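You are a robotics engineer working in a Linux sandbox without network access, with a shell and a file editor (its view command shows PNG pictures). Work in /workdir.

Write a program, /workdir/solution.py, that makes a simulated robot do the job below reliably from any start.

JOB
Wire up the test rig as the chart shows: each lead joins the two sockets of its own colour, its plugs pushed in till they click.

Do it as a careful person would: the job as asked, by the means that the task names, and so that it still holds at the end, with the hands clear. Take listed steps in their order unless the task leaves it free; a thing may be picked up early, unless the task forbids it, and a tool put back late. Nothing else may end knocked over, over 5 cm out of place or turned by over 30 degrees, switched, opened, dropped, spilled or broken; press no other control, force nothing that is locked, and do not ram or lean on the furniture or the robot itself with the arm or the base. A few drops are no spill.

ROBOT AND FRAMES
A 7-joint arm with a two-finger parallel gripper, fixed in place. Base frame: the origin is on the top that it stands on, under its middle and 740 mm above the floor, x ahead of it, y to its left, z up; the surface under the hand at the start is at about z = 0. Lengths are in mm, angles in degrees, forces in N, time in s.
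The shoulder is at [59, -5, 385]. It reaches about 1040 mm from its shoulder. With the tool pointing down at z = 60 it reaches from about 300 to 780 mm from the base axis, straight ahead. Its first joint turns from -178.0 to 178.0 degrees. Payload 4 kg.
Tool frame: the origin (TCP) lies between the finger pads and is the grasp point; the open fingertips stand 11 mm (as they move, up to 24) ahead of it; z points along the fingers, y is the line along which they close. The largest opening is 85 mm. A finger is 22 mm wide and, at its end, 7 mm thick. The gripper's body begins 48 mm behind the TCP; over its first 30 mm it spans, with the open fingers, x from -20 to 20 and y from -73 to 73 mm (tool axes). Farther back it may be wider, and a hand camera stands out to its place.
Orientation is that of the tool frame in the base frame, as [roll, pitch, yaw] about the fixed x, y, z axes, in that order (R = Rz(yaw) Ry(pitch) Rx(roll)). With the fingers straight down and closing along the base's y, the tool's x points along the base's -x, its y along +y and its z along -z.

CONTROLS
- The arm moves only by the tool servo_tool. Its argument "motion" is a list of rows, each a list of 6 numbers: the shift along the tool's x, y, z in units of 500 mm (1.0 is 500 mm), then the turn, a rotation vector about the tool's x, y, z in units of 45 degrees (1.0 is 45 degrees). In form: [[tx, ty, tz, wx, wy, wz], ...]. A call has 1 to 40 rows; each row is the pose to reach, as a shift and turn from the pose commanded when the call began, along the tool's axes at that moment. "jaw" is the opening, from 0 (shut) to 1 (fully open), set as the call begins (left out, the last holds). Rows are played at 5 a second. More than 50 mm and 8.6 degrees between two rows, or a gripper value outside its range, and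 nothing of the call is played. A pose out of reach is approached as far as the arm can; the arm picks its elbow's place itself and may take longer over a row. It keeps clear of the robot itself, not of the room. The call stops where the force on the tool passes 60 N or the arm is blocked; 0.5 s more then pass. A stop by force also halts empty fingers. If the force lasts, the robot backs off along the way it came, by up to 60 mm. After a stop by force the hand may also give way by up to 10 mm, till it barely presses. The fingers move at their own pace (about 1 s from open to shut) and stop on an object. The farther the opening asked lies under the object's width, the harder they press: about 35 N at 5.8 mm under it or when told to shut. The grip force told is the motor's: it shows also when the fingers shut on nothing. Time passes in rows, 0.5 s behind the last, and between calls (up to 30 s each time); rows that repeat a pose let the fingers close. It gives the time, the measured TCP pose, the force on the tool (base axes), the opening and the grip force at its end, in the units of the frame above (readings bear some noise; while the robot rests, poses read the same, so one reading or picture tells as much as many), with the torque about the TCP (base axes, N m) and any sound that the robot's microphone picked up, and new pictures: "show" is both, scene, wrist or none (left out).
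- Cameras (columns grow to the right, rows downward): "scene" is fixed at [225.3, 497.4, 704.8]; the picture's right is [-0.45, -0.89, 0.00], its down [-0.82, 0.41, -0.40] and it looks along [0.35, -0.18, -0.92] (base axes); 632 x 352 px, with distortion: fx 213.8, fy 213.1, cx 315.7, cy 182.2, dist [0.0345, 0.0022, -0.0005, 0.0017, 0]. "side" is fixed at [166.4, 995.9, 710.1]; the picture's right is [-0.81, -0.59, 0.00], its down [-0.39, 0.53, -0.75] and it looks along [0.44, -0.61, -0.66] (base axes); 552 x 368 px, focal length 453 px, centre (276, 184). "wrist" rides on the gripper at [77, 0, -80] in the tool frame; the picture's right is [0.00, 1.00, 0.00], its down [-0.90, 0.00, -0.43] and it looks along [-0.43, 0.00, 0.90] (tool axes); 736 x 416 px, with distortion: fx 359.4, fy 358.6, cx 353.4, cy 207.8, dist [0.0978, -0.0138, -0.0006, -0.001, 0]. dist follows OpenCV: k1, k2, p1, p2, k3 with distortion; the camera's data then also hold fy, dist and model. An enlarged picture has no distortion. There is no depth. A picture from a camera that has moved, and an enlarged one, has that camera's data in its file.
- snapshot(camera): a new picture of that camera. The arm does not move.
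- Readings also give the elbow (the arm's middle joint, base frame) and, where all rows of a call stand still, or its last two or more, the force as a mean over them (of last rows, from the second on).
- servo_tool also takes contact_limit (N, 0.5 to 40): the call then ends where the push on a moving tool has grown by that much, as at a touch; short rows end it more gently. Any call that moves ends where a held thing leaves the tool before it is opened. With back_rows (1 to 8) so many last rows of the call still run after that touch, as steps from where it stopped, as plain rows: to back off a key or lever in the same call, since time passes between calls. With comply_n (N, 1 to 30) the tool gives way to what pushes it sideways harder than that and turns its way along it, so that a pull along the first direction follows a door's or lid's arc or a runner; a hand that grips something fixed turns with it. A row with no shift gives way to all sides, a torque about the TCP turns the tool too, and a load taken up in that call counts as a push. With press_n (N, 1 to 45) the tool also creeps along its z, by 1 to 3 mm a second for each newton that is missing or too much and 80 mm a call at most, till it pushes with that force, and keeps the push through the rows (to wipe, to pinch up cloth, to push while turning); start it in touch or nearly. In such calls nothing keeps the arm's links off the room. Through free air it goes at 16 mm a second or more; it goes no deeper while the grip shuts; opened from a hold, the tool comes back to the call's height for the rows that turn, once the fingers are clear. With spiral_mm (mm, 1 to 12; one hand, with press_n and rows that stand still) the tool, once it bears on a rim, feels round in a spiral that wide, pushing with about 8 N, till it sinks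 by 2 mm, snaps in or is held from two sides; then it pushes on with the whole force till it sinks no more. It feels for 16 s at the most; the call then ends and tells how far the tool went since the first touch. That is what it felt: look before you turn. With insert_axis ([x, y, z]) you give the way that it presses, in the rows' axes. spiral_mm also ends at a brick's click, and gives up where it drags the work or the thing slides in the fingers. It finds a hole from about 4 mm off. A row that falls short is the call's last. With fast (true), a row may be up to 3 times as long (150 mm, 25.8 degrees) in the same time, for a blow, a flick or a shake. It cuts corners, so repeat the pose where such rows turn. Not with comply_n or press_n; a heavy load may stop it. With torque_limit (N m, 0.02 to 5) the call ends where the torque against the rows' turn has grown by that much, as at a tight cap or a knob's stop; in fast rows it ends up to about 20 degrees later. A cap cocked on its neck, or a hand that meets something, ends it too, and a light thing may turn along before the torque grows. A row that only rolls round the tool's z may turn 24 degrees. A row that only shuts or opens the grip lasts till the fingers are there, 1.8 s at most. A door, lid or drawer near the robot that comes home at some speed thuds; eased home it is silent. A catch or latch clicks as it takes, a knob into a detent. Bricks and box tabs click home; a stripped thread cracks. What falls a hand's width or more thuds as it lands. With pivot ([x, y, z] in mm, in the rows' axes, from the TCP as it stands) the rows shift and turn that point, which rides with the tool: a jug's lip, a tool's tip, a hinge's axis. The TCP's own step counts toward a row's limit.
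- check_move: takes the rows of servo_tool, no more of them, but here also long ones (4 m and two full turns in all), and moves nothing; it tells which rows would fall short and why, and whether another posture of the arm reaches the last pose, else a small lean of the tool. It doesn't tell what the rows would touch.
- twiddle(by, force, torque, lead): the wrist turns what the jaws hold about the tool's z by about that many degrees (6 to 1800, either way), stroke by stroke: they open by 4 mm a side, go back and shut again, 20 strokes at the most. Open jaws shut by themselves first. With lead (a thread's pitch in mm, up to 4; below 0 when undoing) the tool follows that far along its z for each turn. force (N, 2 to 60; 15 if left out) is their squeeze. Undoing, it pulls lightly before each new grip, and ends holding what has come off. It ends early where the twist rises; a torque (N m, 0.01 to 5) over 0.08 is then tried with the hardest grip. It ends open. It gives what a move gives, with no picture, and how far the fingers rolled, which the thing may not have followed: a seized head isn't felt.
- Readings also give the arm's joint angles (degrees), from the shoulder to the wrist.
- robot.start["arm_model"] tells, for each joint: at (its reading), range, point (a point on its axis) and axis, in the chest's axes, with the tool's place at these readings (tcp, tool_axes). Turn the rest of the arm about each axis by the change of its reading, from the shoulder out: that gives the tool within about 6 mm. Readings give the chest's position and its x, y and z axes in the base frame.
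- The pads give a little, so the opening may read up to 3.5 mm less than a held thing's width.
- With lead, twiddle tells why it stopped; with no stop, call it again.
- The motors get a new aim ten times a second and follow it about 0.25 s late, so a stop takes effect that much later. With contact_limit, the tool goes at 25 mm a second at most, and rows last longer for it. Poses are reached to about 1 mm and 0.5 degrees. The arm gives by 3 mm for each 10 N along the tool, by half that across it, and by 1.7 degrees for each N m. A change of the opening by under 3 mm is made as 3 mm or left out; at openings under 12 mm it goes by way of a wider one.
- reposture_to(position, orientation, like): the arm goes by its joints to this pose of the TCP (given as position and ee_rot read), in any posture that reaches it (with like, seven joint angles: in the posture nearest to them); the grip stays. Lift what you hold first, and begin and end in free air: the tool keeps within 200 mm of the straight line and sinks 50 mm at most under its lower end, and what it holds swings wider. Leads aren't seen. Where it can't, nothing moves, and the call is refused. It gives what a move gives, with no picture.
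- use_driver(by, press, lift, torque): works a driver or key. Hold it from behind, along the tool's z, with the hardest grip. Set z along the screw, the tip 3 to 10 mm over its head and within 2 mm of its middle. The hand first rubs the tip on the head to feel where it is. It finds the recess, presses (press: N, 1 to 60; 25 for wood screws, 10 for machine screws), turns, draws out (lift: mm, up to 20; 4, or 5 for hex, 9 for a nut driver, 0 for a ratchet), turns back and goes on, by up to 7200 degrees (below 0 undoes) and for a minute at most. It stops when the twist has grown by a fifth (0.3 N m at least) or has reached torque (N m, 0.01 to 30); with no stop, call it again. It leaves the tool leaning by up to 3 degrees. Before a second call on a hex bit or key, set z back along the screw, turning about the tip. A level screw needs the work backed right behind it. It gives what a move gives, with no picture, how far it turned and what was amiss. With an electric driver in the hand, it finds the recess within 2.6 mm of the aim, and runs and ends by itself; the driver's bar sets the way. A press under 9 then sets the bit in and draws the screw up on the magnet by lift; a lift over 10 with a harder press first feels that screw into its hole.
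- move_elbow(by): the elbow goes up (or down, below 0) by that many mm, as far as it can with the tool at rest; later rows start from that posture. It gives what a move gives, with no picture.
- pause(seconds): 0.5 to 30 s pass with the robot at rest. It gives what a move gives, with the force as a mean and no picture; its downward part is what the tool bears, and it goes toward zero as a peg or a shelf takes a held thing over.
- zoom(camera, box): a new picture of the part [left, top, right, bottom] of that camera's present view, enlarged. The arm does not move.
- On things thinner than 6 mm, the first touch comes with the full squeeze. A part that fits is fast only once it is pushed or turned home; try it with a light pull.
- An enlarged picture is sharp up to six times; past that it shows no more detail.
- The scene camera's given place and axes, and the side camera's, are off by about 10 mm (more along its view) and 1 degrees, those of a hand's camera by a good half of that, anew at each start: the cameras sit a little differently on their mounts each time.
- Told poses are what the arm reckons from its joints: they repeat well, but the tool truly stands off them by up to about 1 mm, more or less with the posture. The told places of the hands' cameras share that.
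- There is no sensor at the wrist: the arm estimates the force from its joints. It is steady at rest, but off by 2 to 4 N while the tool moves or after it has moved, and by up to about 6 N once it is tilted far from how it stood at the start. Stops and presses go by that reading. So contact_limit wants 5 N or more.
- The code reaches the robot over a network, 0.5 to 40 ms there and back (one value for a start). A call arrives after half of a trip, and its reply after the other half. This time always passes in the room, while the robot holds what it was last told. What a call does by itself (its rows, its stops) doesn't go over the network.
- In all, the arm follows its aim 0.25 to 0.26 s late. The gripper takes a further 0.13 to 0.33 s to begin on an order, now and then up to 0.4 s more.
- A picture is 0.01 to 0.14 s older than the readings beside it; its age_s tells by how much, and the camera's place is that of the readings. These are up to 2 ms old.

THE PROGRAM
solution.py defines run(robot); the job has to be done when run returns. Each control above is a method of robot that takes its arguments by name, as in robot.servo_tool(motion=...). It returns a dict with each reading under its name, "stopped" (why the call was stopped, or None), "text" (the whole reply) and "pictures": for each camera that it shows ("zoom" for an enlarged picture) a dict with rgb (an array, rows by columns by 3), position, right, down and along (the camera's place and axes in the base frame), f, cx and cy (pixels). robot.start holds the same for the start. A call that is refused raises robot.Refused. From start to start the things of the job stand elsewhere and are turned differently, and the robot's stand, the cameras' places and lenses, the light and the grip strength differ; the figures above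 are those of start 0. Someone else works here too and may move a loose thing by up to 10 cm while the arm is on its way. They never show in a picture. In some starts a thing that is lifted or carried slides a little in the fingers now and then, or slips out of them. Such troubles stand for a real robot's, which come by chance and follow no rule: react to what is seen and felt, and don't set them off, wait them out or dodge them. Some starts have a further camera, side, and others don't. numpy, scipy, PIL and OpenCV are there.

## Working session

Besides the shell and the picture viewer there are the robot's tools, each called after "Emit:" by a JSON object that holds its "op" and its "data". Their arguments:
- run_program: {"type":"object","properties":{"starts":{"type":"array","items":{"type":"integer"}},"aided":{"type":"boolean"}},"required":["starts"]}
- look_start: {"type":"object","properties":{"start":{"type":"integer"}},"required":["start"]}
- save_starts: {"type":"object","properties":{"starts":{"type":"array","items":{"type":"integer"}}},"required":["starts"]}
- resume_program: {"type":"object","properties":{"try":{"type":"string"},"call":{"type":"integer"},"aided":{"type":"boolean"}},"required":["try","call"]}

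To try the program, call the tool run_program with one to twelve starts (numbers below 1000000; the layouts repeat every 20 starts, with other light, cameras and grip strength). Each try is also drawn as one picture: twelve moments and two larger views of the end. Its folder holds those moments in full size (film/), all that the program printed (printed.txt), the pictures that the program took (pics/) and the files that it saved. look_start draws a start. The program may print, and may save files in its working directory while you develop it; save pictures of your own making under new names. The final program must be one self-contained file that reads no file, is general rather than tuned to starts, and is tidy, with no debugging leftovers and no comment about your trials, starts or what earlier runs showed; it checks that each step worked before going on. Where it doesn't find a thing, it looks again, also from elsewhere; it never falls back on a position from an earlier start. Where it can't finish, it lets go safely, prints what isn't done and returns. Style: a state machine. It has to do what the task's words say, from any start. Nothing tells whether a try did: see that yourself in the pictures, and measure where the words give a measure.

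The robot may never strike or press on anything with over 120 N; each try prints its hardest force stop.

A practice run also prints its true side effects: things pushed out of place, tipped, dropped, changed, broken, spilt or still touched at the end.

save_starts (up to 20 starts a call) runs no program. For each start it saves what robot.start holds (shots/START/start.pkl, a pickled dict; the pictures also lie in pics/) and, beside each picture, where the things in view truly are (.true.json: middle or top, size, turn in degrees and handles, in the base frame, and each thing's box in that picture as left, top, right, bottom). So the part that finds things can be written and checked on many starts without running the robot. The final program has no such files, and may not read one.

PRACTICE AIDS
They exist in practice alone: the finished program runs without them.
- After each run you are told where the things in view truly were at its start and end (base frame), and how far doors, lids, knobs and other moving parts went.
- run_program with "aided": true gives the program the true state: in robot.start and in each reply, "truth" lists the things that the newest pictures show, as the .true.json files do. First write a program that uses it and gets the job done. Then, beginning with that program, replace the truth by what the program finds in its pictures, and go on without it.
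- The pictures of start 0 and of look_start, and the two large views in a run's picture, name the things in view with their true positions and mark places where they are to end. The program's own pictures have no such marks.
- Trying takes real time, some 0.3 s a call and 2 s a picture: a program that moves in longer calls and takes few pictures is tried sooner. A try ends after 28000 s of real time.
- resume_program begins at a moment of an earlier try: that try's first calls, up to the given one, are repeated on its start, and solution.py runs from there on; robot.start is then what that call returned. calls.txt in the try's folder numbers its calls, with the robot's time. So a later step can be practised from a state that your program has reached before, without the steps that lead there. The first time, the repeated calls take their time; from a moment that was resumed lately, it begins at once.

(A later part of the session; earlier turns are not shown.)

```bash
cd /workdir && ls && wc -l src/*.py solution.py && cat src/a_head.py src/b_arm.py
```

```text
dev
pics
runs
shots
solution.py
src
start0
   104 src/a_head.py
   111 src/b_arm.py
   291 src/c_view.py
   182 src/d_rig.py
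   231 src/e_plan.py
   341 src/f_job.py
    92 src/z_debug.py
  1352 solution.py
  2704 total
"""Wire up the test rig: each lead joins the two sockets of its own colour.

The sockets are measured with the hand camera, whose mount is calibrated on
them.  Then one plug after the other is found, gripped from above, measured in
the fingers and pushed home.  Lengths are in mm, angles in degrees, forces in N.
"""
import functools
import itertools
from dataclasses import dataclass

import cv2
import numpy as np
from scipy.optimize import least_squares
from scipy.spatial import ConvexHull, cKDTree
from scipy.spatial.transform import Rotation

UP = np.array([0.0, 0.0, 1.0])
HUES = {"red": 2, "yellow": 44, "green": 133, "blue": 218}

# A plug, along its axis from the middle of its body towards the pin.
BODY_HALF, BODY_RADIUS = 14.0, 6.0
COLLAR_FROM, COLLAR_RADIUS = 5.5, 6.5
PLUG_HALF = 24.0
LYING_HEIGHT, LYING_PITCH = 6.4, 1.4
CORD_RADIUS, CORD_LENGTH = 2.0, 345.0

# The rig.
RING_DIAMETER = 27.0
SOCKET_HEIGHT = 40.0
MODULE_HEIGHT, FITTINGS_HEIGHT, FITTINGS_SETBACK = 66.0, 126.0, 8.0

# The hand.
FINGER_TIP = 24.0
FULL_OPENING, GRIP_OPENING = 85.0, 22.0
REACH = (265.0, 718.0)


# ---------------------------------------------------------------- geometry

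def unit(v):
    v = np.asarray(v, float)
    return v / np.linalg.norm(v, axis=-1, keepdims=True)


def wrap(angle):
    return (angle + 180.0) % 360.0 - 180.0


def bearing(v):
    return float(np.degrees(np.arctan2(v[1], v[0])))


def direction(heading, pitch=0.0):
    h, p = np.broadcast_arrays(np.radians(heading), np.radians(pitch))
    return np.stack([np.cos(h) * np.cos(p), np.sin(h) * np.cos(p), np.sin(p)], -1)


def turn(rotvec):
    return Rotation.from_rotvec(rotvec, degrees=True).as_matrix()


def tool_axes(heading, lean=0.0, roll=0.0):
    """Fingers down, camera side towards heading.  lean tips the wrist to the
    camera's side; roll then turns the tool about the level line of heading."""
    x = direction(heading, -lean)
    z = direction(heading, -lean - 90.0)
    return turn(direction(heading) * roll) @ np.column_stack([x, np.cross(z, x), z])


@dataclass
class Pose:
    position: np.ndarray
    axes: np.ndarray

    def shifted(self, by):
        return Pose(self.position + by, self.axes)

    def to_base(self, points):
        return self.position + np.asarray(points) @ self.axes.T

    def to_local(self, points):
        return (np.asarray(points) - self.position) @ self.axes


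@dataclass(eq=False)
class Plug:
    colour: str
    centre: np.ndarray
    axis: np.ndarray
    score: float = 0.0

    @property
    def tip(self):
        return self.centre + PLUG_HALF * self.axis

    @property
    def pitch(self):
        return float(np.degrees(np.arcsin(self.axis[2])))

    def in_base(self, pose):
        return Plug(self.colour, pose.to_base(self.centre), pose.axes @ self.axis, self.score)

    def in_frame(self, pose):
        return Plug(self.colour, pose.to_local(self.centre), self.axis @ pose.axes, self.score)


# --------------------------------------------------------------------- arm

class Arm:
    """Moves the tool through base-frame poses and keeps the newest reading."""

    ROW_SHIFT, ROW_TURN, MAX_ROWS = 45.0, 8.0, 40

    def __init__(self, robot):
        self.robot = robot
        self.note(robot.start)
        self.aim = self.pose
        model = robot.start["arm_model"]
        points = np.array(model["point"])
        self.shoulder = np.array(robot.start["chest position"]) + points[1]
        self.hand_length = np.linalg.norm(points[5] - model["tcp"])

    def note(self, reading):
        self.reading = reading
        axes = Rotation.from_euler("xyz", reading["ee_rot"], degrees=True).as_matrix()
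        self.pose = Pose(np.array(reading["position"], float), axes)

    @property
    def heading(self):
        return bearing(self.pose.axes[:, 0])

    @property
    def opening(self):
        return self.reading["grip_width"]

    @property
    def clicked(self):
        return any(sound in str(self.reading.get("heard")) for sound in ("snap", "click"))

    def in_reach(self, pose):
        wrist = pose.position - self.hand_length * pose.axes[:, 2]
        return REACH[0] <= np.linalg.norm(wrist - self.shoulder) <= REACH[1]

    def wrist_roll(self, pose):
        """The last joint's angle at pose, and the tool's turn that leads there."""
        swing = wrap(bearing(pose.position - self.shoulder)
                     - bearing(self.pose.position - self.shoulder))
        now = self.reading["joint angles"][-1]
        then = wrap(now + bearing(pose.axes[:, 0]) - self.heading - swing)
        return then, then - now + swing

    def upright(self, place, heading, lean=0.0, rolls_only=False):
        """The reachable pose place(axes) that is tilted least from the one asked."""
        tilts = itertools.product([0] if rolls_only else range(-36, 37, 3), range(-36, 37, 2))
        for more, roll in sorted(tilts, key=lambda tilt: np.hypot(*tilt)):
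            axes = tool_axes(heading, lean + more, roll)
            pose = Pose(place(axes), axes)
            if self.in_reach(pose):
                return pose
        return None

    def path_to(self, goal, step):
        """Poses along a straight line, turning the way that the wrist allows."""
        start = self.aim
        spin = self.wrist_roll(goal)[1]
        rest = Rotation.from_matrix((turn(UP * spin) @ start.axes).T @ goal.axes).as_rotvec(degrees=True)
        shift = goal.position - start.position
        count = int(np.ceil(max(np.linalg.norm(shift) / step,
                                (abs(spin) + np.linalg.norm(rest)) / self.ROW_TURN, 1)))
        return [Pose(start.position + shift * k, turn(UP * spin * k) @ start.axes @ turn(rest * k))
                for k in np.arange(1, count + 1) / count]

    def play(self, poses, **options):
        start = self.aim
        rows = [[*(start.to_local(pose.position) / 500.0),
                 *(Rotation.from_matrix(start.axes.T @ pose.axes).as_rotvec(degrees=True) / 45.0)]
                for pose in poses]
        self.note(self.robot.servo_tool(motion=[[float(v) for v in row] for row in rows], **options))
        stopped = self.reading["stopped"]
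        self.aim = self.pose if stopped else poses[-1]
        return not stopped

    def move(self, goal, step=ROW_SHIFT, rest=0, **options):
        """Goes straight to goal; tells whether it got there without a stop."""
        path = self.path_to(goal, step)
        while path:
            spin = np.cumsum([np.degrees(Rotation.from_matrix(a.axes.T @ b.axes).magnitude())
                              for a, b in zip([self.aim] + path, path)])
            count = min(self.MAX_ROWS - rest, int(np.searchsorted(spin, 150.0)))
            part, path = path[:count], path[count:]
            if not self.play(part + ([] if path else [goal] * rest), **options):
                return False
        return True

    def reach(self, goal, **options):
        """Moves through free air and tells whether the tool is then at goal."""
        for _ in range(2):
            if not self.move(goal, rest=1, **options):
                return False
            if np.linalg.norm(self.pose.position - goal.position) < 3.0:
                return True
            self.aim = self.pose
        return False

    def rise(self, height, **options):
        """Goes straight up to that height, unless it is above it."""
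        here = self.aim
        return self.move(here.shifted(UP * max(height - here.position[2], 0.0)), **options)

    def feel_for_hole(self, way):
        self.play([self.aim] * 3, press_n=14.0, spiral_mm=5.0, insert_axis=[float(v) for v in way @ self.aim.axes])
        self.aim = self.pose

    def set_opening(self, width):
        self.play([self.aim], jaw=width / FULL_OPENING)
```

```bash
cd /workdir && cat src/c_view.py src/d_rig.py
```

```text
# ---------------------------------------------------------------- pictures

def ramp(values, low, high):
    return np.clip((values - low) / (high - low), 0.0, 1.0)


def hand_boxes(opening):
    """Boxes that hold the gripper, each as its eight corners in the tool frame."""
    half = opening / 2.0
    tip = FINGER_TIP - 13.0 * (opening / FULL_OPENING) ** 2.5
    parts = [(11.0, (half, half + 7.5, tip), (half, half + 8.0, tip - 10.0)),
             (13.5, (half + 4.0, half + 13.0, tip - 10.0), (half, half + 33.0, tip - 50.0)),
             (20.0, (half, half + 20.0, tip - 36.0), (0.0, 73.0, -62.0))]
    boxes = [[(sx * x, side * y, z) for sx in (-1, 1) for *ys, z in ends for y in ys]
             for x, *ends in parts for side in (-1, 1)]
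    return np.array(boxes)


class View:
    """A picture with its camera; paint[colour] and dark run from 0 to 1."""

    def __init__(self, picture, mount=np.zeros(6), hand=None):
        self.told = Pose(np.array(picture["position"], float),
                         np.column_stack([picture[k] for k in ("right", "down", "along")]))
        self.remount(mount)
        self.lens = np.array([[picture["f"], 0, picture["cx"]],
                              [0, picture.get("fy", picture["f"]), picture["cy"]], [0, 0, 1.0]])
        self.distortion = np.array(picture.get("dist", np.zeros(5)), float)
        self.sort_colours(np.asarray(picture["rgb"], np.float32))
        self.open = np.ones(self.dark.shape, np.float32)
        if hand is not None:
            for box in hand_boxes(hand[1]):
                self.hide(hand[0].to_base(box))

    def remount(self, mount):
        self.camera = Pose(self.told.to_base(mount[:3]), self.told.axes @ turn(mount[3:]))

    def sort_colours(self, rgb):
        rgb = cv2.GaussianBlur(rgb, (0, 0), 0.6)
        top = rgb.max(2)
        grey = (rgb.min(2) > 0.7 * top) & (top > 0.6 * np.percentile(top, 80))
        level = np.median(rgb[grey], 0) if grey.any() else np.full(3, 110.0)
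        hue, saturation, value = cv2.split(cv2.cvtColor((rgb / level).astype(np.float32), cv2.COLOR_RGB2HSV))
        self.chroma = saturation * value
        vivid = ramp(saturation, 0.2, 0.45) * ramp(self.chroma, 0.05, 0.13)
        self.paint = {colour: (vivid * ramp(abs(wrap(hue - centre)), 24.0, 16.0)).astype(np.float32)
                      for colour, centre in HUES.items()}
        self.any_paint = np.maximum.reduce(list(self.paint.values()))
        self.dark = (ramp(value, 0.7, 0.45) * (1.0 - self.any_paint)).astype(np.float32)

    def hide(self, points):
        """Takes the hull of the points out of the open part of the picture."""
        if self.camera.to_local(points)[:, 2].min() > 0:
            hull = cv2.convexHull(np.clip(self.project(points), -3000, 3000).astype(np.int32))
            cv2.fillConvexPoly(self.open, hull, 0.0)
            cv2.polylines(self.open, [hull], True, 0.0, 6)

    def project(self, points):
        local = self.camera.to_local(points)
        depth = np.maximum(local[..., 2], 1e-3)
        x, y = local[..., 0] / depth, local[..., 1] / depth
        k1, k2, p1, p2, _ = self.distortion
        r2 = np.minimum(x * x + y * y, 4.0)
        gain = 1.0 + k1 * r2 + k2 * r2 * r2
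        u = x * gain + np.clip(2 * p1 * x * y + p2 * (r2 + 2 * x * x), -0.1, 0.1)
        v = y * gain + np.clip(2 * p2 * x * y + p1 * (r2 + 2 * y * y), -0.1, 0.1)
        return np.stack([u, v], -1) * np.diag(self.lens)[:2] + self.lens[:2, 2]

    def flatten(self, pixels):
        pixels = np.asarray(pixels, float).reshape(-1, 1, 2)
        return cv2.undistortPoints(pixels, self.lens, self.distortion).reshape(-1, 2)

    def rays(self, pixels):
        flat = self.flatten(pixels)
        return unit(np.column_stack([flat, np.ones(len(flat))]) @ self.camera.axes.T)

    def on_plane(self, pixels, point, normal=UP):
        rays = self.rays(pixels)
        return self.camera.position + rays * (((point - self.camera.position) @ normal) / (rays @ normal))[:, None]

    @staticmethod
    def sample(image, pixels):
        """Values of image at pixels; 0 outside it."""
        u, v = np.moveaxis(np.rint(np.clip(pixels, -1, 1e4)).astype(int), -1, 0)
        inside = (u >= 0) & (u < image.shape[1]) & (v >= 0) & (v < image.shape[0])
        return image[v * inside, u * inside] * inside

    def sees(self, points):
        return self.sample(self.open, self.project(points)) > 0


# ------------------------------------------------------------------- plugs

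def plug_match(view, colour, centres, axes):
    """How well each pose explains the picture (1 at best), and whether it is in view."""
    sight = unit(centres - view.camera.position)
    along = (sight * axes).sum(-1, keepdims=True)
    slant = np.minimum(abs(along) / np.sqrt(np.maximum(1.0 - along ** 2, 1e-3)), 1.5)
    across = unit(np.cross(axes, sight))

    def look(lengths, widths):
        spots = [centres + axes * a + across * b for a in lengths for b in widths]
        pixels = view.project(np.stack(spots, -2))
        own = view.sample(view.paint[colour], pixels)
        return own, view.sample(view.any_paint, pixels) - own, view.sample(view.dark, pixels)

    own, other, _ = look((-9, -4.5, 0, 4.5, 9, 12.5), (-4, 0, 4))
    body = (own + 0.6 * other).mean(-1) * ramp(own.mean(-1), 0.15, 0.45)
    flanks = look((-10, -3, 4, 11), (-9.5, 9.5))[0].mean(-1)
    nose = look([BODY_HALF + 3.0 + COLLAR_RADIUS * slant], (-4, 0, 4))[0].mean(-1)
    hidden = np.where(along < 0, BODY_RADIUS * slant, 0.0)
    _, other, dark = look([np.maximum(a - hidden, -PLUG_HALF - 2.0) for a in (-17.5, -20.0)], (-1, 1))
    boot = (dark + 0.6 * other).mean(-1)
    own, other, _ = look([-PLUG_HALF - 3.0 * slant - a for a in (2.5, 5.0)], (-2, 0, 2))
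    cord = (own + 0.5 * other).max(-1)
    gloom = look((-21, -26), (-10, 10))[2].mean(-1)
    score = body * (0.4 + 0.4 * boot * (1.0 - 0.7 * gloom) + 0.2 * cord) - 0.4 * flanks - 0.15 * nose
    return score, view.sees(centres + axes * BODY_HALF) & view.sees(centres - axes * PLUG_HALF)


def joint_match(views, colour, centres, axes):
    """The match over all views that see a pose; the worst of three or more is left out."""
    scores, seen = map(np.array, zip(*(plug_match(view, colour, centres, axes) for view in views)))
    count = seen.sum(0)
    worst = np.where(seen, scores, np.inf).min(0)
    total = (scores * seen).sum(0) - np.where(count > 2, worst, 0.0)
    return total / np.maximum(count - (count > 2), 1)


def plug_outline(origin, rays, centre, axis):
    """Distances (below 0 inside) from rays to the body as it shows, and to the cord's stub."""
    offset = centre - origin
    cos = rays @ axis
    sin = np.sqrt(np.maximum(1.0 - cos ** 2, 1e-4))
    along = (cos * (rays @ offset) - offset @ axis) / sin ** 2
    apart = abs(np.cross(rays, axis) @ offset) / sin

    def cylinder(start, end, radius):
        half = np.sqrt(np.maximum(radius ** 2 - apart ** 2, 0.0)) * abs(cos) / sin
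        return np.maximum(apart - radius, sin * np.maximum(along - half - end, start - along - half))

    body = np.minimum(cylinder(-BODY_HALF + 0.4, BODY_HALF, BODY_RADIUS),
                      cylinder(COLLAR_FROM, BODY_HALF, COLLAR_RADIUS))
    boot = np.minimum(cylinder(-PLUG_HALF, -BODY_HALF, 3.2), cylinder(-19.0, -BODY_HALF, 3.9))
    return np.where(cos > 0, np.maximum(body, -boot), body)


def fit_plug(views, plug, pose_of, spread, may_be_hidden=True):
    """Fits the plug's outline to the views.  pose_of maps small changes to a
    centre and an axis; spread tells how large each change is expected to be."""
    change = np.zeros(len(spread))
    for band in (4.0, 1.5):
        centre, axis = pose_of(change)
        patches = []
        for view in views:
            if not view.sees(centre):
                continue
            corners = view.project(centre + 24.0 * np.array(list(itertools.product((-1, 1), repeat=3))))
            low = np.maximum(corners.min(0), 0).astype(int)
            high = np.minimum(corners.max(0), np.array(view.dark.shape[::-1]) - 1).astype(int)
            pixel = np.linalg.norm(centre - view.camera.position) / view.lens[0, 0]
            stride = max(1, int(0.3 / pixel))
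            v, u = np.mgrid[low[1]:high[1]:stride, low[0]:high[0]:stride].reshape(2, -1)
            rays = view.rays(np.column_stack([u, v]))
            own = view.paint[plug.colour][v, u]
            keep = ((abs(plug_outline(view.camera.position, rays, centre, axis)) < band + pixel)
                    & ((view.any_paint[v, u] - own) * may_be_hidden < 0.3) & (view.open[v, u] > 0))
            patches.append((view.camera.position, rays[keep], own[keep], max(0.6 * pixel, band / 8.0),
                            np.sqrt(stride * pixel) * 2.0))

        def misfit(values):
            pose = pose_of(values)
            return np.concatenate([weight * (0.5 - 0.5 * np.tanh(plug_outline(origin, rays, *pose) / (2 * blur)) - own)
                                   for origin, rays, own, blur, weight in patches] + [values / spread])

        change = least_squares(misfit, change, x_scale=spread, max_nfev=15, ftol=1e-4).x
    return Plug(plug.colour, *pose_of(change))


def fit_loose_plug(views, plug):
    """Refines a plug's pose.  Its height and pitch are kept where one view cannot tell
    them, and are those of a plug on the bench where they come out near that."""
    def fit(start, pitch, give):
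        return fit_plug(views, plug, lambda c: (start + c[:3], direction(bearing(plug.axis) + c[3], pitch + c[4])),
                        np.array([5.0, 5.0, give, 10.0, 3.0 * give]))

    plug = fit(plug.centre, plug.pitch, 1.5 if len(views) > 1 else 0.02)
    if len(views) > 1 and plug.centre[2] < LYING_HEIGHT + 1.2:
        plug = fit(np.append(plug.centre[:2], LYING_HEIGHT), LYING_PITCH, 0.02)
    plug.score = float(joint_match(views, plug.colour, plug.centre, plug.axis))
    return plug


def fit_held_plug(view, hand, held):
    """Refines the pose of a plug in the fingers.  One view cannot tell how deep in them it lies."""
    def fit(start, give):
        def pose_of(change):
            return hand.to_base(start.centre + change[:3]), hand.axes @ direction(180.0, start.pitch + change[3])
        return fit_plug([view], start, pose_of, np.array([3.0, 0.5, 0.05, give]), False).in_frame(hand)

    plug = fit(fit(held, 10.0), 10.0)
    if abs(plug.pitch - held.pitch) < 4.5:
        plug = fit(held, 0.3)
    seen = plug.in_base(hand)
    plug.score = float(plug_match(view, plug.colour, seen.centre, seen.axis)[0])
    return plug


def plug_seeds(view, colour):
    """Likely poses of lying plugs in one view, from the thick parts of the paint."""
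    mask = (view.paint[colour] > 0.5).astype(np.uint8)
    thickness = cv2.distanceTransform(mask, cv2.DIST_L2, 5)
    v, u = np.nonzero(thickness > 1.2)
    if not len(u):
        return []
    pixels = np.column_stack([u, v])
    downward = view.rays(pixels)[:, 2] < -0.35
    if not downward.any():
        return []
    spots = view.on_plane(pixels[downward], UP * LYING_HEIGHT)
    radius = thickness[v, u][downward] * view.camera.to_local(spots)[:, 2] / view.lens[0, 0]
    spots = spots[(radius > 3.2) & (radius < 10.0)]
    spots = spots[np.unique(np.rint(spots / 1.5), axis=0, return_index=True)[1]]
    if not len(spots):
        return []
    spots = spots[::len(spots) // 1200 + 1]
    axes = direction(np.arange(0.0, 360.0, 12.0))
    centres, axes = np.repeat(spots, len(axes), 0), np.tile(axes, (len(spots), 1))
    scores, seen = plug_match(view, colour, centres, axes)
    scores, seeds = scores * seen, []
    while scores.max() > 0.45 and len(seeds) < 6:
        best = scores.argmax()
        seeds.append(Plug(colour, centres[best], axes[best], scores[best]))
        scores[np.linalg.norm(centres - centres[best], axis=1) < 11.0] = 0.0
    return seeds


def find_plugs(views, colours=HUES, least=0.6):
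    """All plugs that the views show, best first."""
    found = []
    for colour in colours:
        raised = []
        for view in views:
            for seed in plug_seeds(view, colour):
                heights = np.arange(LYING_HEIGHT, 48.0, 2.0) if len(views) > 1 else np.array([LYING_HEIGHT])
                sight = seed.centre - view.camera.position
                centres = seed.centre + np.outer((heights - LYING_HEIGHT) / sight[2], sight)
                scores = joint_match(views, colour, centres, np.tile(seed.axis, (len(centres), 1)))
                best = (scores - 0.003 * heights).argmax()
                raised.append(Plug(colour, centres[best], seed.axis, scores[best]))
        tried = []
        for seed in sorted(raised, key=lambda plug: -plug.score):
            if seed.score < 0.45 or any(np.linalg.norm(seed.centre - spot) < 11.0 for spot in tried):
                continue
            plug = fit_loose_plug(views, seed)
            if plug.score >= least and all(np.linalg.norm(plug.centre - spot) >= 11.0 for spot in tried):
                found.append(plug)
                tried.append(plug.centre)
    return sorted(found, key=lambda plug: -plug.score)


def cord_points(views, colour):
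    """Points of a lead in space: each painted pixel at the lowest height on which the views agree."""
    heights = np.arange(CORD_RADIUS, 50.0, 2.0)
    paint = [cv2.GaussianBlur(view.paint[colour], (0, 0), 1.0) for view in views]
    points = [np.zeros((0, 3))]
    for view in views:
        broad = cv2.morphologyEx((view.paint[colour] > 0.3).astype(np.uint8), cv2.MORPH_OPEN, np.ones((41, 41)))
        v, u = np.nonzero((view.paint[colour] > 0.8) & (view.open > 0) & (cv2.dilate(broad, np.ones((21, 21))) == 0))
        if not len(u):
            continue
        rays = view.rays(np.column_stack([u, v])[::2])
        rays = rays[rays[:, 2] < -0.3]
        spots = view.camera.position + rays[:, None] * ((heights - view.camera.position[2]) / rays[:, 2:])[..., None]
        votes, voters = np.zeros(spots.shape[:2]), np.zeros(spots.shape[:2])
        for other, image in zip(views, paint):
            if other is not view:
                pixels = other.project(spots)
                seen = other.sample(other.open, pixels)
                covered = other.sample(other.any_paint, pixels)
                votes += seen * np.maximum(other.sample(image, pixels), 0.4 * covered)
                voters += seen
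        agreement = np.where(voters > 0, votes / np.maximum(voters, 1), 0.0)
        agreement[:, 0] = np.where(voters.max(1) > 0, agreement[:, 0], 1.0)
        best = (agreement - 0.004 * heights).argmax(1)
        rows = np.arange(len(spots))
        points.append(spots[rows, best][agreement[rows, best] > 0.55])
    points = np.concatenate(points)
    return points[np.unique(np.rint(points / 1.5), axis=0, return_index=True)[1]]


# --------------------------------------------------------------------- rig

@dataclass(eq=False)
class Socket:
    colour: str
    centre: np.ndarray
    filled: bool = False


@dataclass
class Rig:
    """frame: on the bench under the sockets' middle; x along the row, y out of the faces."""
    frame: Pose
    sockets: list

    @property
    def normal(self):
        return self.frame.axes[:, 1]

    @property
    def heading(self):
        return bearing(self.normal)

    def of_colour(self, colour):
        return sorted((socket for socket in self.sockets if socket.colour == colour), key=self.along)

    @property
    def complete(self):
        return all(len(self.of_colour(colour)) == 2 for colour in HUES)

    def along(self, thing):
        return self.frame.to_local(thing.centre)[0]

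    def flat(self, points):
        """Points as spots on the bench: (along the row, out from the faces)."""
        return self.frame.to_local(points)[..., :2]

    def above(self, spot, height):
        return self.frame.to_base([*spot, height])

    def filled(self, colour):
        return [socket for socket in self.of_colour(colour) if socket.filled]

    def empty(self, colour):
        return [socket for socket in self.of_colour(colour) if not socket.filled]

    def room(self, points):
        """The least distance by which points keep in front of the modules."""
        _, out, height = self.frame.to_local(points).T
        return np.select([height < MODULE_HEIGHT, height < FITTINGS_HEIGHT],
                         [out, out + FITTINGS_SETBACK], np.inf).min()

    def hide_rings(self, view):
        """Takes the sockets' rings out of the open part of the view."""
        circle = direction(np.arange(0.0, 360.0, 20.0))[:, [0, 2, 1]] @ self.frame.axes.T
        for socket in self.sockets:
            view.hide(socket.centre + (RING_DIAMETER / 2.0 + 1.0) * circle)


def rig_through(sockets, front):
    """The rig whose row runs through the sockets and that faces the point front."""
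    centres = np.array([socket.centre for socket in sockets]) * [1, 1, 0]
    normal = np.cross(UP, np.linalg.svd(centres - centres.mean(0))[2][0])
    normal *= np.sign((front - centres.mean(0)) @ normal)
    row = np.cross(normal, UP)
    along = (centres - centres.mean(0)) @ row
    middle = centres.mean(0) + row * (along.min() + along.max()) / 2.0
    return Rig(Pose(middle, np.column_stack([row, normal, UP])), sockets)


def find_rings(view):
    """Outlines (colour, pixels) of whole coloured rings with a hole, on a dark ground."""
    rings = []
    for colour, paint in view.paint.items():
        strength = paint * view.chroma
        solid = (paint > 0.5) & (strength > 0.5 * cv2.dilate(strength, np.ones((5, 5), np.uint8)))
        for outline in cv2.findContours(solid.astype(np.uint8), cv2.RETR_EXTERNAL, cv2.CHAIN_APPROX_NONE)[0]:
            if cv2.contourArea(outline) < 50:
                continue
            pixels = outline[:, 0].astype(float)
            centre, size, angle = cv2.fitEllipse(outline)
            local = (pixels - centre) @ turn(UP * angle)[:2, :2] / (np.array(size) / 2.0)
            ragged = np.sqrt(np.mean((np.linalg.norm(local, axis=1) - 1.0) ** 2)) * min(size) / 2.0
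            around = centre + (pixels - centre) * (1.25 + 4.0 / min(size))
            band = np.median(view.sample(view.chroma, centre + (pixels - centre) * 0.6))
            if (ragged < 0.35 + 0.012 * min(size) and view.sample(view.open, around).all()
                    and view.sample(view.dark, around).mean() > 0.6
                    and view.sample(view.chroma, np.array(centre)) < 0.85 * band):
                rings.append((colour, pixels))
    return rings


def rough_rig(views):
    """The longest row of rings that the views show, or None."""
    sockets = []
    for view in views:
        for colour, pixels in find_rings(view):
            middle = cv2.fitEllipse(pixels.astype(np.float32))
            centre = view.on_plane(middle[0], UP * SOCKET_HEIGHT)[0]
            size = max(middle[1]) * view.camera.to_local(centre)[2] / view.lens[0, 0]
            known = any(s.colour == colour and np.linalg.norm(s.centre - centre) < 40.0 for s in sockets)
            if 0.7 < size / RING_DIAMETER < 1.6 and not known:
                sockets.append(Socket(colour, centre))
    row = []
    for a, b in itertools.combinations(sockets, 2):
        normal = unit(np.cross(UP, b.centre - a.centre))
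        near = [s for s in sockets if abs((s.centre - a.centre) @ normal) < 15.0]
        row = max(row, near, key=len)
    return rig_through(row, views[0].camera.position) if len(row) >= 3 else None


def ring_sightings(views, rig):
    """(view, socket, picture plane point) for each ring's true middle in each view."""
    sightings = []
    for view in views:
        for colour, pixels in find_rings(view):
            on_face = rig.frame.to_local(view.on_plane(pixels, rig.frame.position, rig.normal))
            (x, z), size, _ = cv2.fitEllipse(on_face[:, [0, 2]].astype(np.float32))
            centre = rig.frame.to_base([x, 0.0, z])
            for index, socket in enumerate(rig.sockets):
                if (socket.colour == colour and np.linalg.norm(socket.centre - centre) < 40.0
                        and 0.7 < min(size) / RING_DIAMETER and max(size) / RING_DIAMETER < 1.35):
                    local = view.camera.to_local(centre)
                    sightings.append((view, index, local[:2] / local[2]))
    return sightings


def calibrate(views, rig):
    """Solves for the sockets and for the error of the hand camera's mount together.
    Gives the rig, the mount and the number of agreeing sightings of each socket."""
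    mount = np.zeros(6)
    for _ in range(2):
        sightings = ring_sightings(views, rig)
        start = rig.frame.to_local([socket.centre for socket in rig.sockets])

        def misfit(values):
            places, (offset, slope) = values[8:].reshape(-1, 3), values[6:8]
            centres = rig.frame.to_base(places)
            seen = [(view.told.to_local(centres[i]) - values[:3]) @ turn(values[3:6]) for view, i, _ in sightings]
            pixels = [(at[:2] / at[2] - flat) * view.lens[0, 0] for at, (view, _, flat) in zip(seen, sightings)]
            return np.concatenate([np.ravel(pixels) / 0.4, values[:3] / 8.0, values[3:6],
                                   (places[:, 1] - offset - slope * places[:, 0]) / 0.3,
                                   (places[:, 2] - SOCKET_HEIGHT) / 0.3, (places - start).ravel() / 100.0])

        fit = least_squares(misfit, np.concatenate([mount, [0.0, 0.0], start.ravel()]),
                            loss="soft_l1", x_scale="jac", max_nfev=60)
        mount = fit.x[:6]
        centres = rig.frame.to_base(fit.x[8:].reshape(-1, 3))
        rig = rig_through([Socket(s.colour, c) for s, c in zip(rig.sockets, centres)], views[0].camera.position)
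        for view in views:
            view.remount(mount)
    agree = np.linalg.norm(fit.fun[:2 * len(sightings)].reshape(-1, 2), axis=1) < 4.0
    counts = np.bincount([i for (_, i, _), good in zip(sightings, agree) if good], minlength=len(rig.sockets))
    return rig, mount, counts


def plug_in_socket(views, rig, socket):
    """The plug that the views show at the socket, its score and how far it stands out."""
    gaps, droops = np.reshape(np.meshgrid(np.arange(-2.0, 12.0), np.arange(-4.0, 29.0, 4.0)), (2, -1))
    axes = direction(rig.heading + 180.0, droops)
    centres = socket.centre - axes * (BODY_HALF + gaps)[:, None]
    scores = joint_match(views, socket.colour, centres, axes)
    good = scores > scores.max() - 0.04
    plug = Plug(socket.colour, centres[good].mean(0), unit(axes[good].mean(0)), scores.max())
    return plug, gaps[good].mean()


def hole_offset(view, rig, socket):
    """How far along the row the socket's hole shows from where it is expected, or None."""
    shifts = np.array(list(itertools.product(np.arange(-4.0, 4.01, 0.1), [0.0], np.arange(-4.0, 4.01, 0.2))))
    circle = direction(np.arange(0.0, 360.0, 10.0))[:, [0, 2, 1]]

    def paint(*radii):
        spots = socket.centre + (shifts[:, None] + np.vstack([r * circle for r in radii])) @ rig.frame.axes.T
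        pixels = view.project(spots)
        seen = view.sample(view.open, pixels)
        return (view.sample(view.paint[socket.colour], pixels) * seen).sum(1) / np.maximum(seen.sum(1), 12.0)

    contrast = paint(4.0, 4.6) - paint(2.2, 2.8, 3.3)
    return shifts[contrast > contrast.max() - 0.03, 0].mean() if contrast.max() > 0.6 else None
```

```bash
cd /workdir && cat src/e_plan.py
```

```text
# ------------------------------------------------------------------- grips

@dataclass
class Bench:
    """What lies before the rig: the loose plugs, and each lead's points in space."""
    plugs: list
    cords: dict

    def of_colour(self, colour):
        return [plug for plug in self.plugs if plug.colour == colour]


@dataclass
class Task:
    """Take the plug to its socket or, with spot, lay it down there.  With by_cord,
    plug stands for the piece of its cord that is to be gripped."""
    plug: Plug
    socket: Socket = None
    spot: np.ndarray = None
    by_cord: bool = False


@dataclass
class Grip:
    pose: Pose
    cost: float


def hand_size(back, opening):
    """Half sizes of the hand along the tool's x and y, at distances back from the fingertips."""
    return (np.interp(back, (10, 14, 36, 38, 100, 120), (11, 13.5, 13.5, 20, 20, 40)),
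            np.interp(back, (0, 10, 14, 50, 72), (7.5, 8, 15, 33, 60)) + opening / 2.0)


def hand_outline():
    """Points on the edges of the hand and its camera, in the tool frame; the fingertips first."""
    back = np.arange(0.0, 200.0, 6.0)
    edge = np.column_stack([*hand_size(back, GRIP_OPENING), FINGER_TIP - back])
    corners = edge[:, None] * np.array([(1, 1, 1), (1, -1, 1), (-1, 1, 1), (-1, -1, 1)])
    return np.vstack([corners.reshape(-1, 3), list(itertools.product((55, 102), (-24, 24), (-56, -104)))])


def grip_styles():
    """(cost, lean, roll, back, side, bite), cheapest first.  The fingers take the plug back of
    its middle and side of its axis, and their tips pass that axis by bite."""
    styles = itertools.product(range(-28, 25, 4), np.arange(-10.0, 10.1, 2.5), (5.0, 2.0, 8.0, 11.0),
                               (0.0, -2.5, 2.5), (4.6, 2.2))
    return sorted((abs(lean) / 14.0 + abs(roll) / 8.0 + (back - 5.0) ** 2 / 24.0 + abs(side) / 10.0 + (4.6 - bite) / 2.0,
                   lean, roll, back, side, bite) for lean, roll, back, side, bite in styles)


HAND = hand_outline()
GRIP_STYLES = grip_styles()


def intrusion(pose, points):
    """How deep each point of a cord lies in the way of the fingers."""
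    x, y, z = pose.to_local(points).T
    width, breadth = hand_size(FINGER_TIP - z, GRIP_OPENING)
    depth = np.minimum.reduce([FINGER_TIP - z, width - abs(x), breadth - abs(y)]) + CORD_RADIUS
    return np.clip(depth, 0.0, 4.0)


def obstacles(rig, bench, plug):
    """Points of leads around the plug, with how much it matters to touch each."""
    points, weights = [], []
    for colour, cord in bench.cords.items():
        offset = cord - plug.centre
        keep = np.linalg.norm(offset[:, :2], axis=1) < 70.0
        if colour == plug.colour:
            along = np.clip(offset @ plug.axis, -36.0, PLUG_HALF)
            keep &= np.linalg.norm((offset - np.outer(along, plug.axis))[:, :2], axis=1) > 10.0
        points.append(cord[keep])
        weights.append(np.where(cord[keep, 2] > 12.0, 0.04 if rig.filled(colour) else 0.02, 0.01))
    for socket in rig.sockets:
        if socket.filled:
            points.append(socket.centre + [rig.frame.axes @ (side, out, 4.0)
                                           for side in (-7.0, 7.0) for out in np.arange(2.0, 50.0, 4.0)])
            weights.append(np.ones(len(points[-1])))
    return np.concatenate(points), np.concatenate(weights)


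def carrying_pose(arm, held, place, heading, level=True):
    """The tool's pose that brings the held plug to place, its cord towards heading."""
    return arm.upright(lambda axes: place - axes @ held.centre, heading, held.pitch, rolls_only=level)


def can_insert(arm, rig, held, socket):
    pose = carrying_pose(arm, held, socket.centre + (BODY_HALF - 0.5) * rig.normal, rig.heading)
    return pose is not None and rig.room(pose.to_base(HAND)) > 1.5


def plan_grip(arm, rig, bench, task):
    """The best grip for the task, or None.  One that has to be changed on the way costs more."""
    plug, floor = task.plug, -0.8 if task.by_cord else 1.0
    points, weights = obstacles(rig, bench, plug)
    best, fits = None, {}
    for cost, lean, roll, back, side, bite in GRIP_STYLES:
        if best and cost >= best.cost:
            break
        axes = tool_axes(bearing(-plug.axis), lean + plug.pitch - LYING_PITCH, roll)
        pose = Pose(plug.centre - back * plug.axis - axes @ (0.0, side, FINGER_TIP - bite), axes)
        lack = max(floor - pose.to_base(HAND[:4])[:, 2].min(), 0.0) / -axes[2, 2]
        pose = pose.shifted(-lack * axes[:, 2])
        if (bite - lack + 8.0 * abs(np.tan(np.radians(lean))) < 2.0 or not arm.in_reach(pose)
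                or rig.room(pose.to_base(HAND)) < 2.0):
            continue
        if task.spot is None and (lean, back) not in fits:
            fits[lean, back] = can_insert(arm, rig, plug.in_frame(pose), task.socket)
        cost += lack / 3.0 + intrusion(pose, points) @ weights + (0.0 if fits.get((lean, back), True) else 1.5)
        if best is None or cost < best.cost:
            best = Grip(pose, cost)
    return best


# ------------------------------------------------------------ order of work

SPOTS = np.array(list(itertools.product(np.arange(-360.0, 301.0, 15.0), np.arange(60.0, 181.0, 15.0))))


def pair_up(rig, bench, colour):
    """Tasks for the lead's loose plugs, such that its cord needn't cross itself.
    The plug that has to go farthest outwards comes first and draws the other after it."""
    plugs, sockets = bench.of_colour(colour), rig.empty(colour)
    if len(plugs) < 2 or len(sockets) < 2:
        return [Task(plug, min(sockets, key=lambda s: abs(rig.along(s) - rig.along(plug)))) for plug in plugs[:1]]
    low, high = sorted(plugs[:2], key=rig.along)
    bulge = np.cross(unit(high.centre - low.centre), bench.cords[colour].mean(0) - low.centre)[2]
    if bulge + 0.5 * (rig.along(high) - rig.along(low)) < 0:
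        low, high = high, low
    tasks = [Task(low, sockets[0]), Task(high, sockets[1])]
    return tasks if rig.along(low) - rig.along(sockets[0]) > rig.along(sockets[1]) - rig.along(high) else tasks[::-1]


def clear_of_lead(rig, bench, colour, spots):
    """By how much plugs at the spots keep out of the loop that the lead makes once
    it is plugged in and, while it is loose, out of the loop that it makes now."""
    low, high = (rig.along(socket) for socket in rig.of_colour(colour))
    half = (high - low) / 2.0 + 10.0
    radius = min(half, 85.0)
    depth = BODY_HALF + PLUG_HALF + (CORD_LENGTH - high + low) / 2.0 + 0.43 * radius
    beyond = abs(spots - ((low + high) / 2.0, 0.0)) - (half - radius, depth - radius)
    clear = np.linalg.norm(np.maximum(beyond, 0.0), axis=1) - radius - 18.0
    cord = rig.flat(bench.cords[colour])
    cord = cord[cord[:, 1] > 15.0]
    if len(cord) > 100 and not rig.filled(colour):
        sides = ConvexHull(cord).equations
        clear = np.minimum(clear, (spots @ sides[:, :2].T + sides[:, 2]).max(1))
    return clear


def spot_costs(arm, rig, bench, colour):
    """How badly each of SPOTS suits a plug: for other leads near it, and for the arm's reach."""
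    others = cKDTree(rig.flat(np.concatenate([cord for c, cord in bench.cords.items() if c != colour] + [[UP]])))
    room = np.minimum.reduce([others.query(SPOTS + (0.0, out))[0] for out in (-18.0, 0.0, 18.0)])
    distance = np.linalg.norm(SPOTS - rig.flat(arm.shoulder), axis=1)
    return 2.0 * ramp(room, 28.0, 10.0) + 3.0 * ramp(distance, REACH[1] - 10.0, REACH[1] + 70.0)


def parking(arm, rig, bench, colour, earlier):
    """The cost of getting a lead's plugs out of the way of the earlier leads, and the first task for it."""
    plugs = sorted(bench.of_colour(colour)[:2], key=rig.along)
    if len(plugs) < 2 or not earlier or rig.filled(colour):
        return 0.0, None
    now = rig.flat([plug.centre for plug in plugs])
    in_way = np.min([clear_of_lead(rig, bench, other, now) for other in earlier], 0) < 0.0
    if not in_way.any():
        return 0.0, None
    wired = [other for other in HUES if not rig.empty(other)]
    free = np.min([clear_of_lead(rig, bench, other, SPOTS) for other in [*earlier, *wired]], 0) > 10.0
    suit = spot_costs(arm, rig, bench, colour)[free] + ramp(SPOTS[free, 1], 140.0, 260.0)
    places = [np.vstack([spot, SPOTS[free]]) for spot in now]
    costs = [np.append(np.inf if must else 0.0, 1.0 + suit + np.linalg.norm(SPOTS[free] - spot, axis=1) / 200.0)
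             for spot, must in zip(now, in_way)]
    apart = places[1][None] - places[0][:, None]
    total = costs[0][:, None] + costs[1][None] + abs(apart[..., 1]) / 200.0
    total[(apart[..., 0] < 50.0) | (np.linalg.norm(apart, axis=2) > 200.0)] = np.inf
    picks = np.unravel_index(total.argmin(), total.shape)
    if total[picks] > 8.0:
        return 8.0, None
    first = max((k for k in (0, 1) if picks[k]), key=lambda k: abs(places[k][picks[k], 0] - now[1 - k, 0]))
    return total[picks], Task(plugs[first], spot=places[first][picks[first]])


def next_tasks(arm, rig, bench, may_park):
    """(cost, task) for each way to go on.  A lead that is plugged in must not come to lie on loose
    plugs, so the leads are ordered for that, and what would still be covered is parked first."""
    park = functools.lru_cache(None)(lambda colour, earlier: parking(arm, rig, bench, colour, earlier))
    left = [colour for colour in HUES if rig.empty(colour)]
    way = {colour: sum(abs(rig.along(task.plug) - rig.along(task.socket)) for task in pair_up(rig, bench, colour))
           for colour in left}

    def cost_of(order):
        return sum(park(colour, frozenset(order[:k]))[0] - k * way[colour] / 2000.0
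                   + (4.0 if k and rig.filled(colour) else 0.0) for k, colour in enumerate(order))

    for first in left:
        order = min((order for order in itertools.permutations(left) if order[0] == first), key=cost_of)
        cost, tasks = cost_of(order), pair_up(rig, bench, first)
        blockers = [park(colour, frozenset(order[:k]))[1] for k, colour in enumerate(order)
                    if k and may_park(colour) and park(colour, frozenset([first]))[1]]
        blockers = [task for task in blockers if task]
        yield from ((cost, task) for task in blockers)
        yield from ((cost + 5.0 * bool(blockers) + 2.0 * k, task) for k, task in enumerate(tasks))


def free_spot(arm, rig, bench, colour, near):
    """A spot near the given one where a plug can lie clear of the other leads."""
    costs = spot_costs(arm, rig, bench, colour) + np.linalg.norm(SPOTS - near, axis=1) / 45.0
    for socket in rig.filled(colour):
        costs += 10.0 * (np.linalg.norm(SPOTS - rig.flat(socket.centre), axis=1) > 0.72 * CORD_LENGTH)
    return SPOTS[costs.argmin()]


def cord_pieces(rig, bench, colour, near):
    """Straight pieces of a cord that lie on the bench, those nearest to the point near first."""
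    cord = bench.cords[colour]
    cord = cord[rig.flat(cord)[:, 1] < 235.0]
    pieces = []
    for point in cord[np.argsort(np.linalg.norm(cord - near, axis=1))][::8]:
        around = cord[np.linalg.norm((cord - point)[:, :2], axis=1) < 14.0]
        if len(around) < 15 or any(np.linalg.norm(point - piece.centre) < 15.0 for piece in pieces):
            continue
        middle = np.median(around, 0)
        _, spread, axes = np.linalg.svd(around[:, :2] - middle[:2], full_matrices=False)
        if spread[1] < 0.25 * spread[0] and middle[2] < 6.5:
            axis = np.append(axes[0], 0.0)
            pieces.append(Plug(colour, np.append(middle[:2], CORD_RADIUS), axis * np.sign(axis @ (near - middle))))
    return pieces
```

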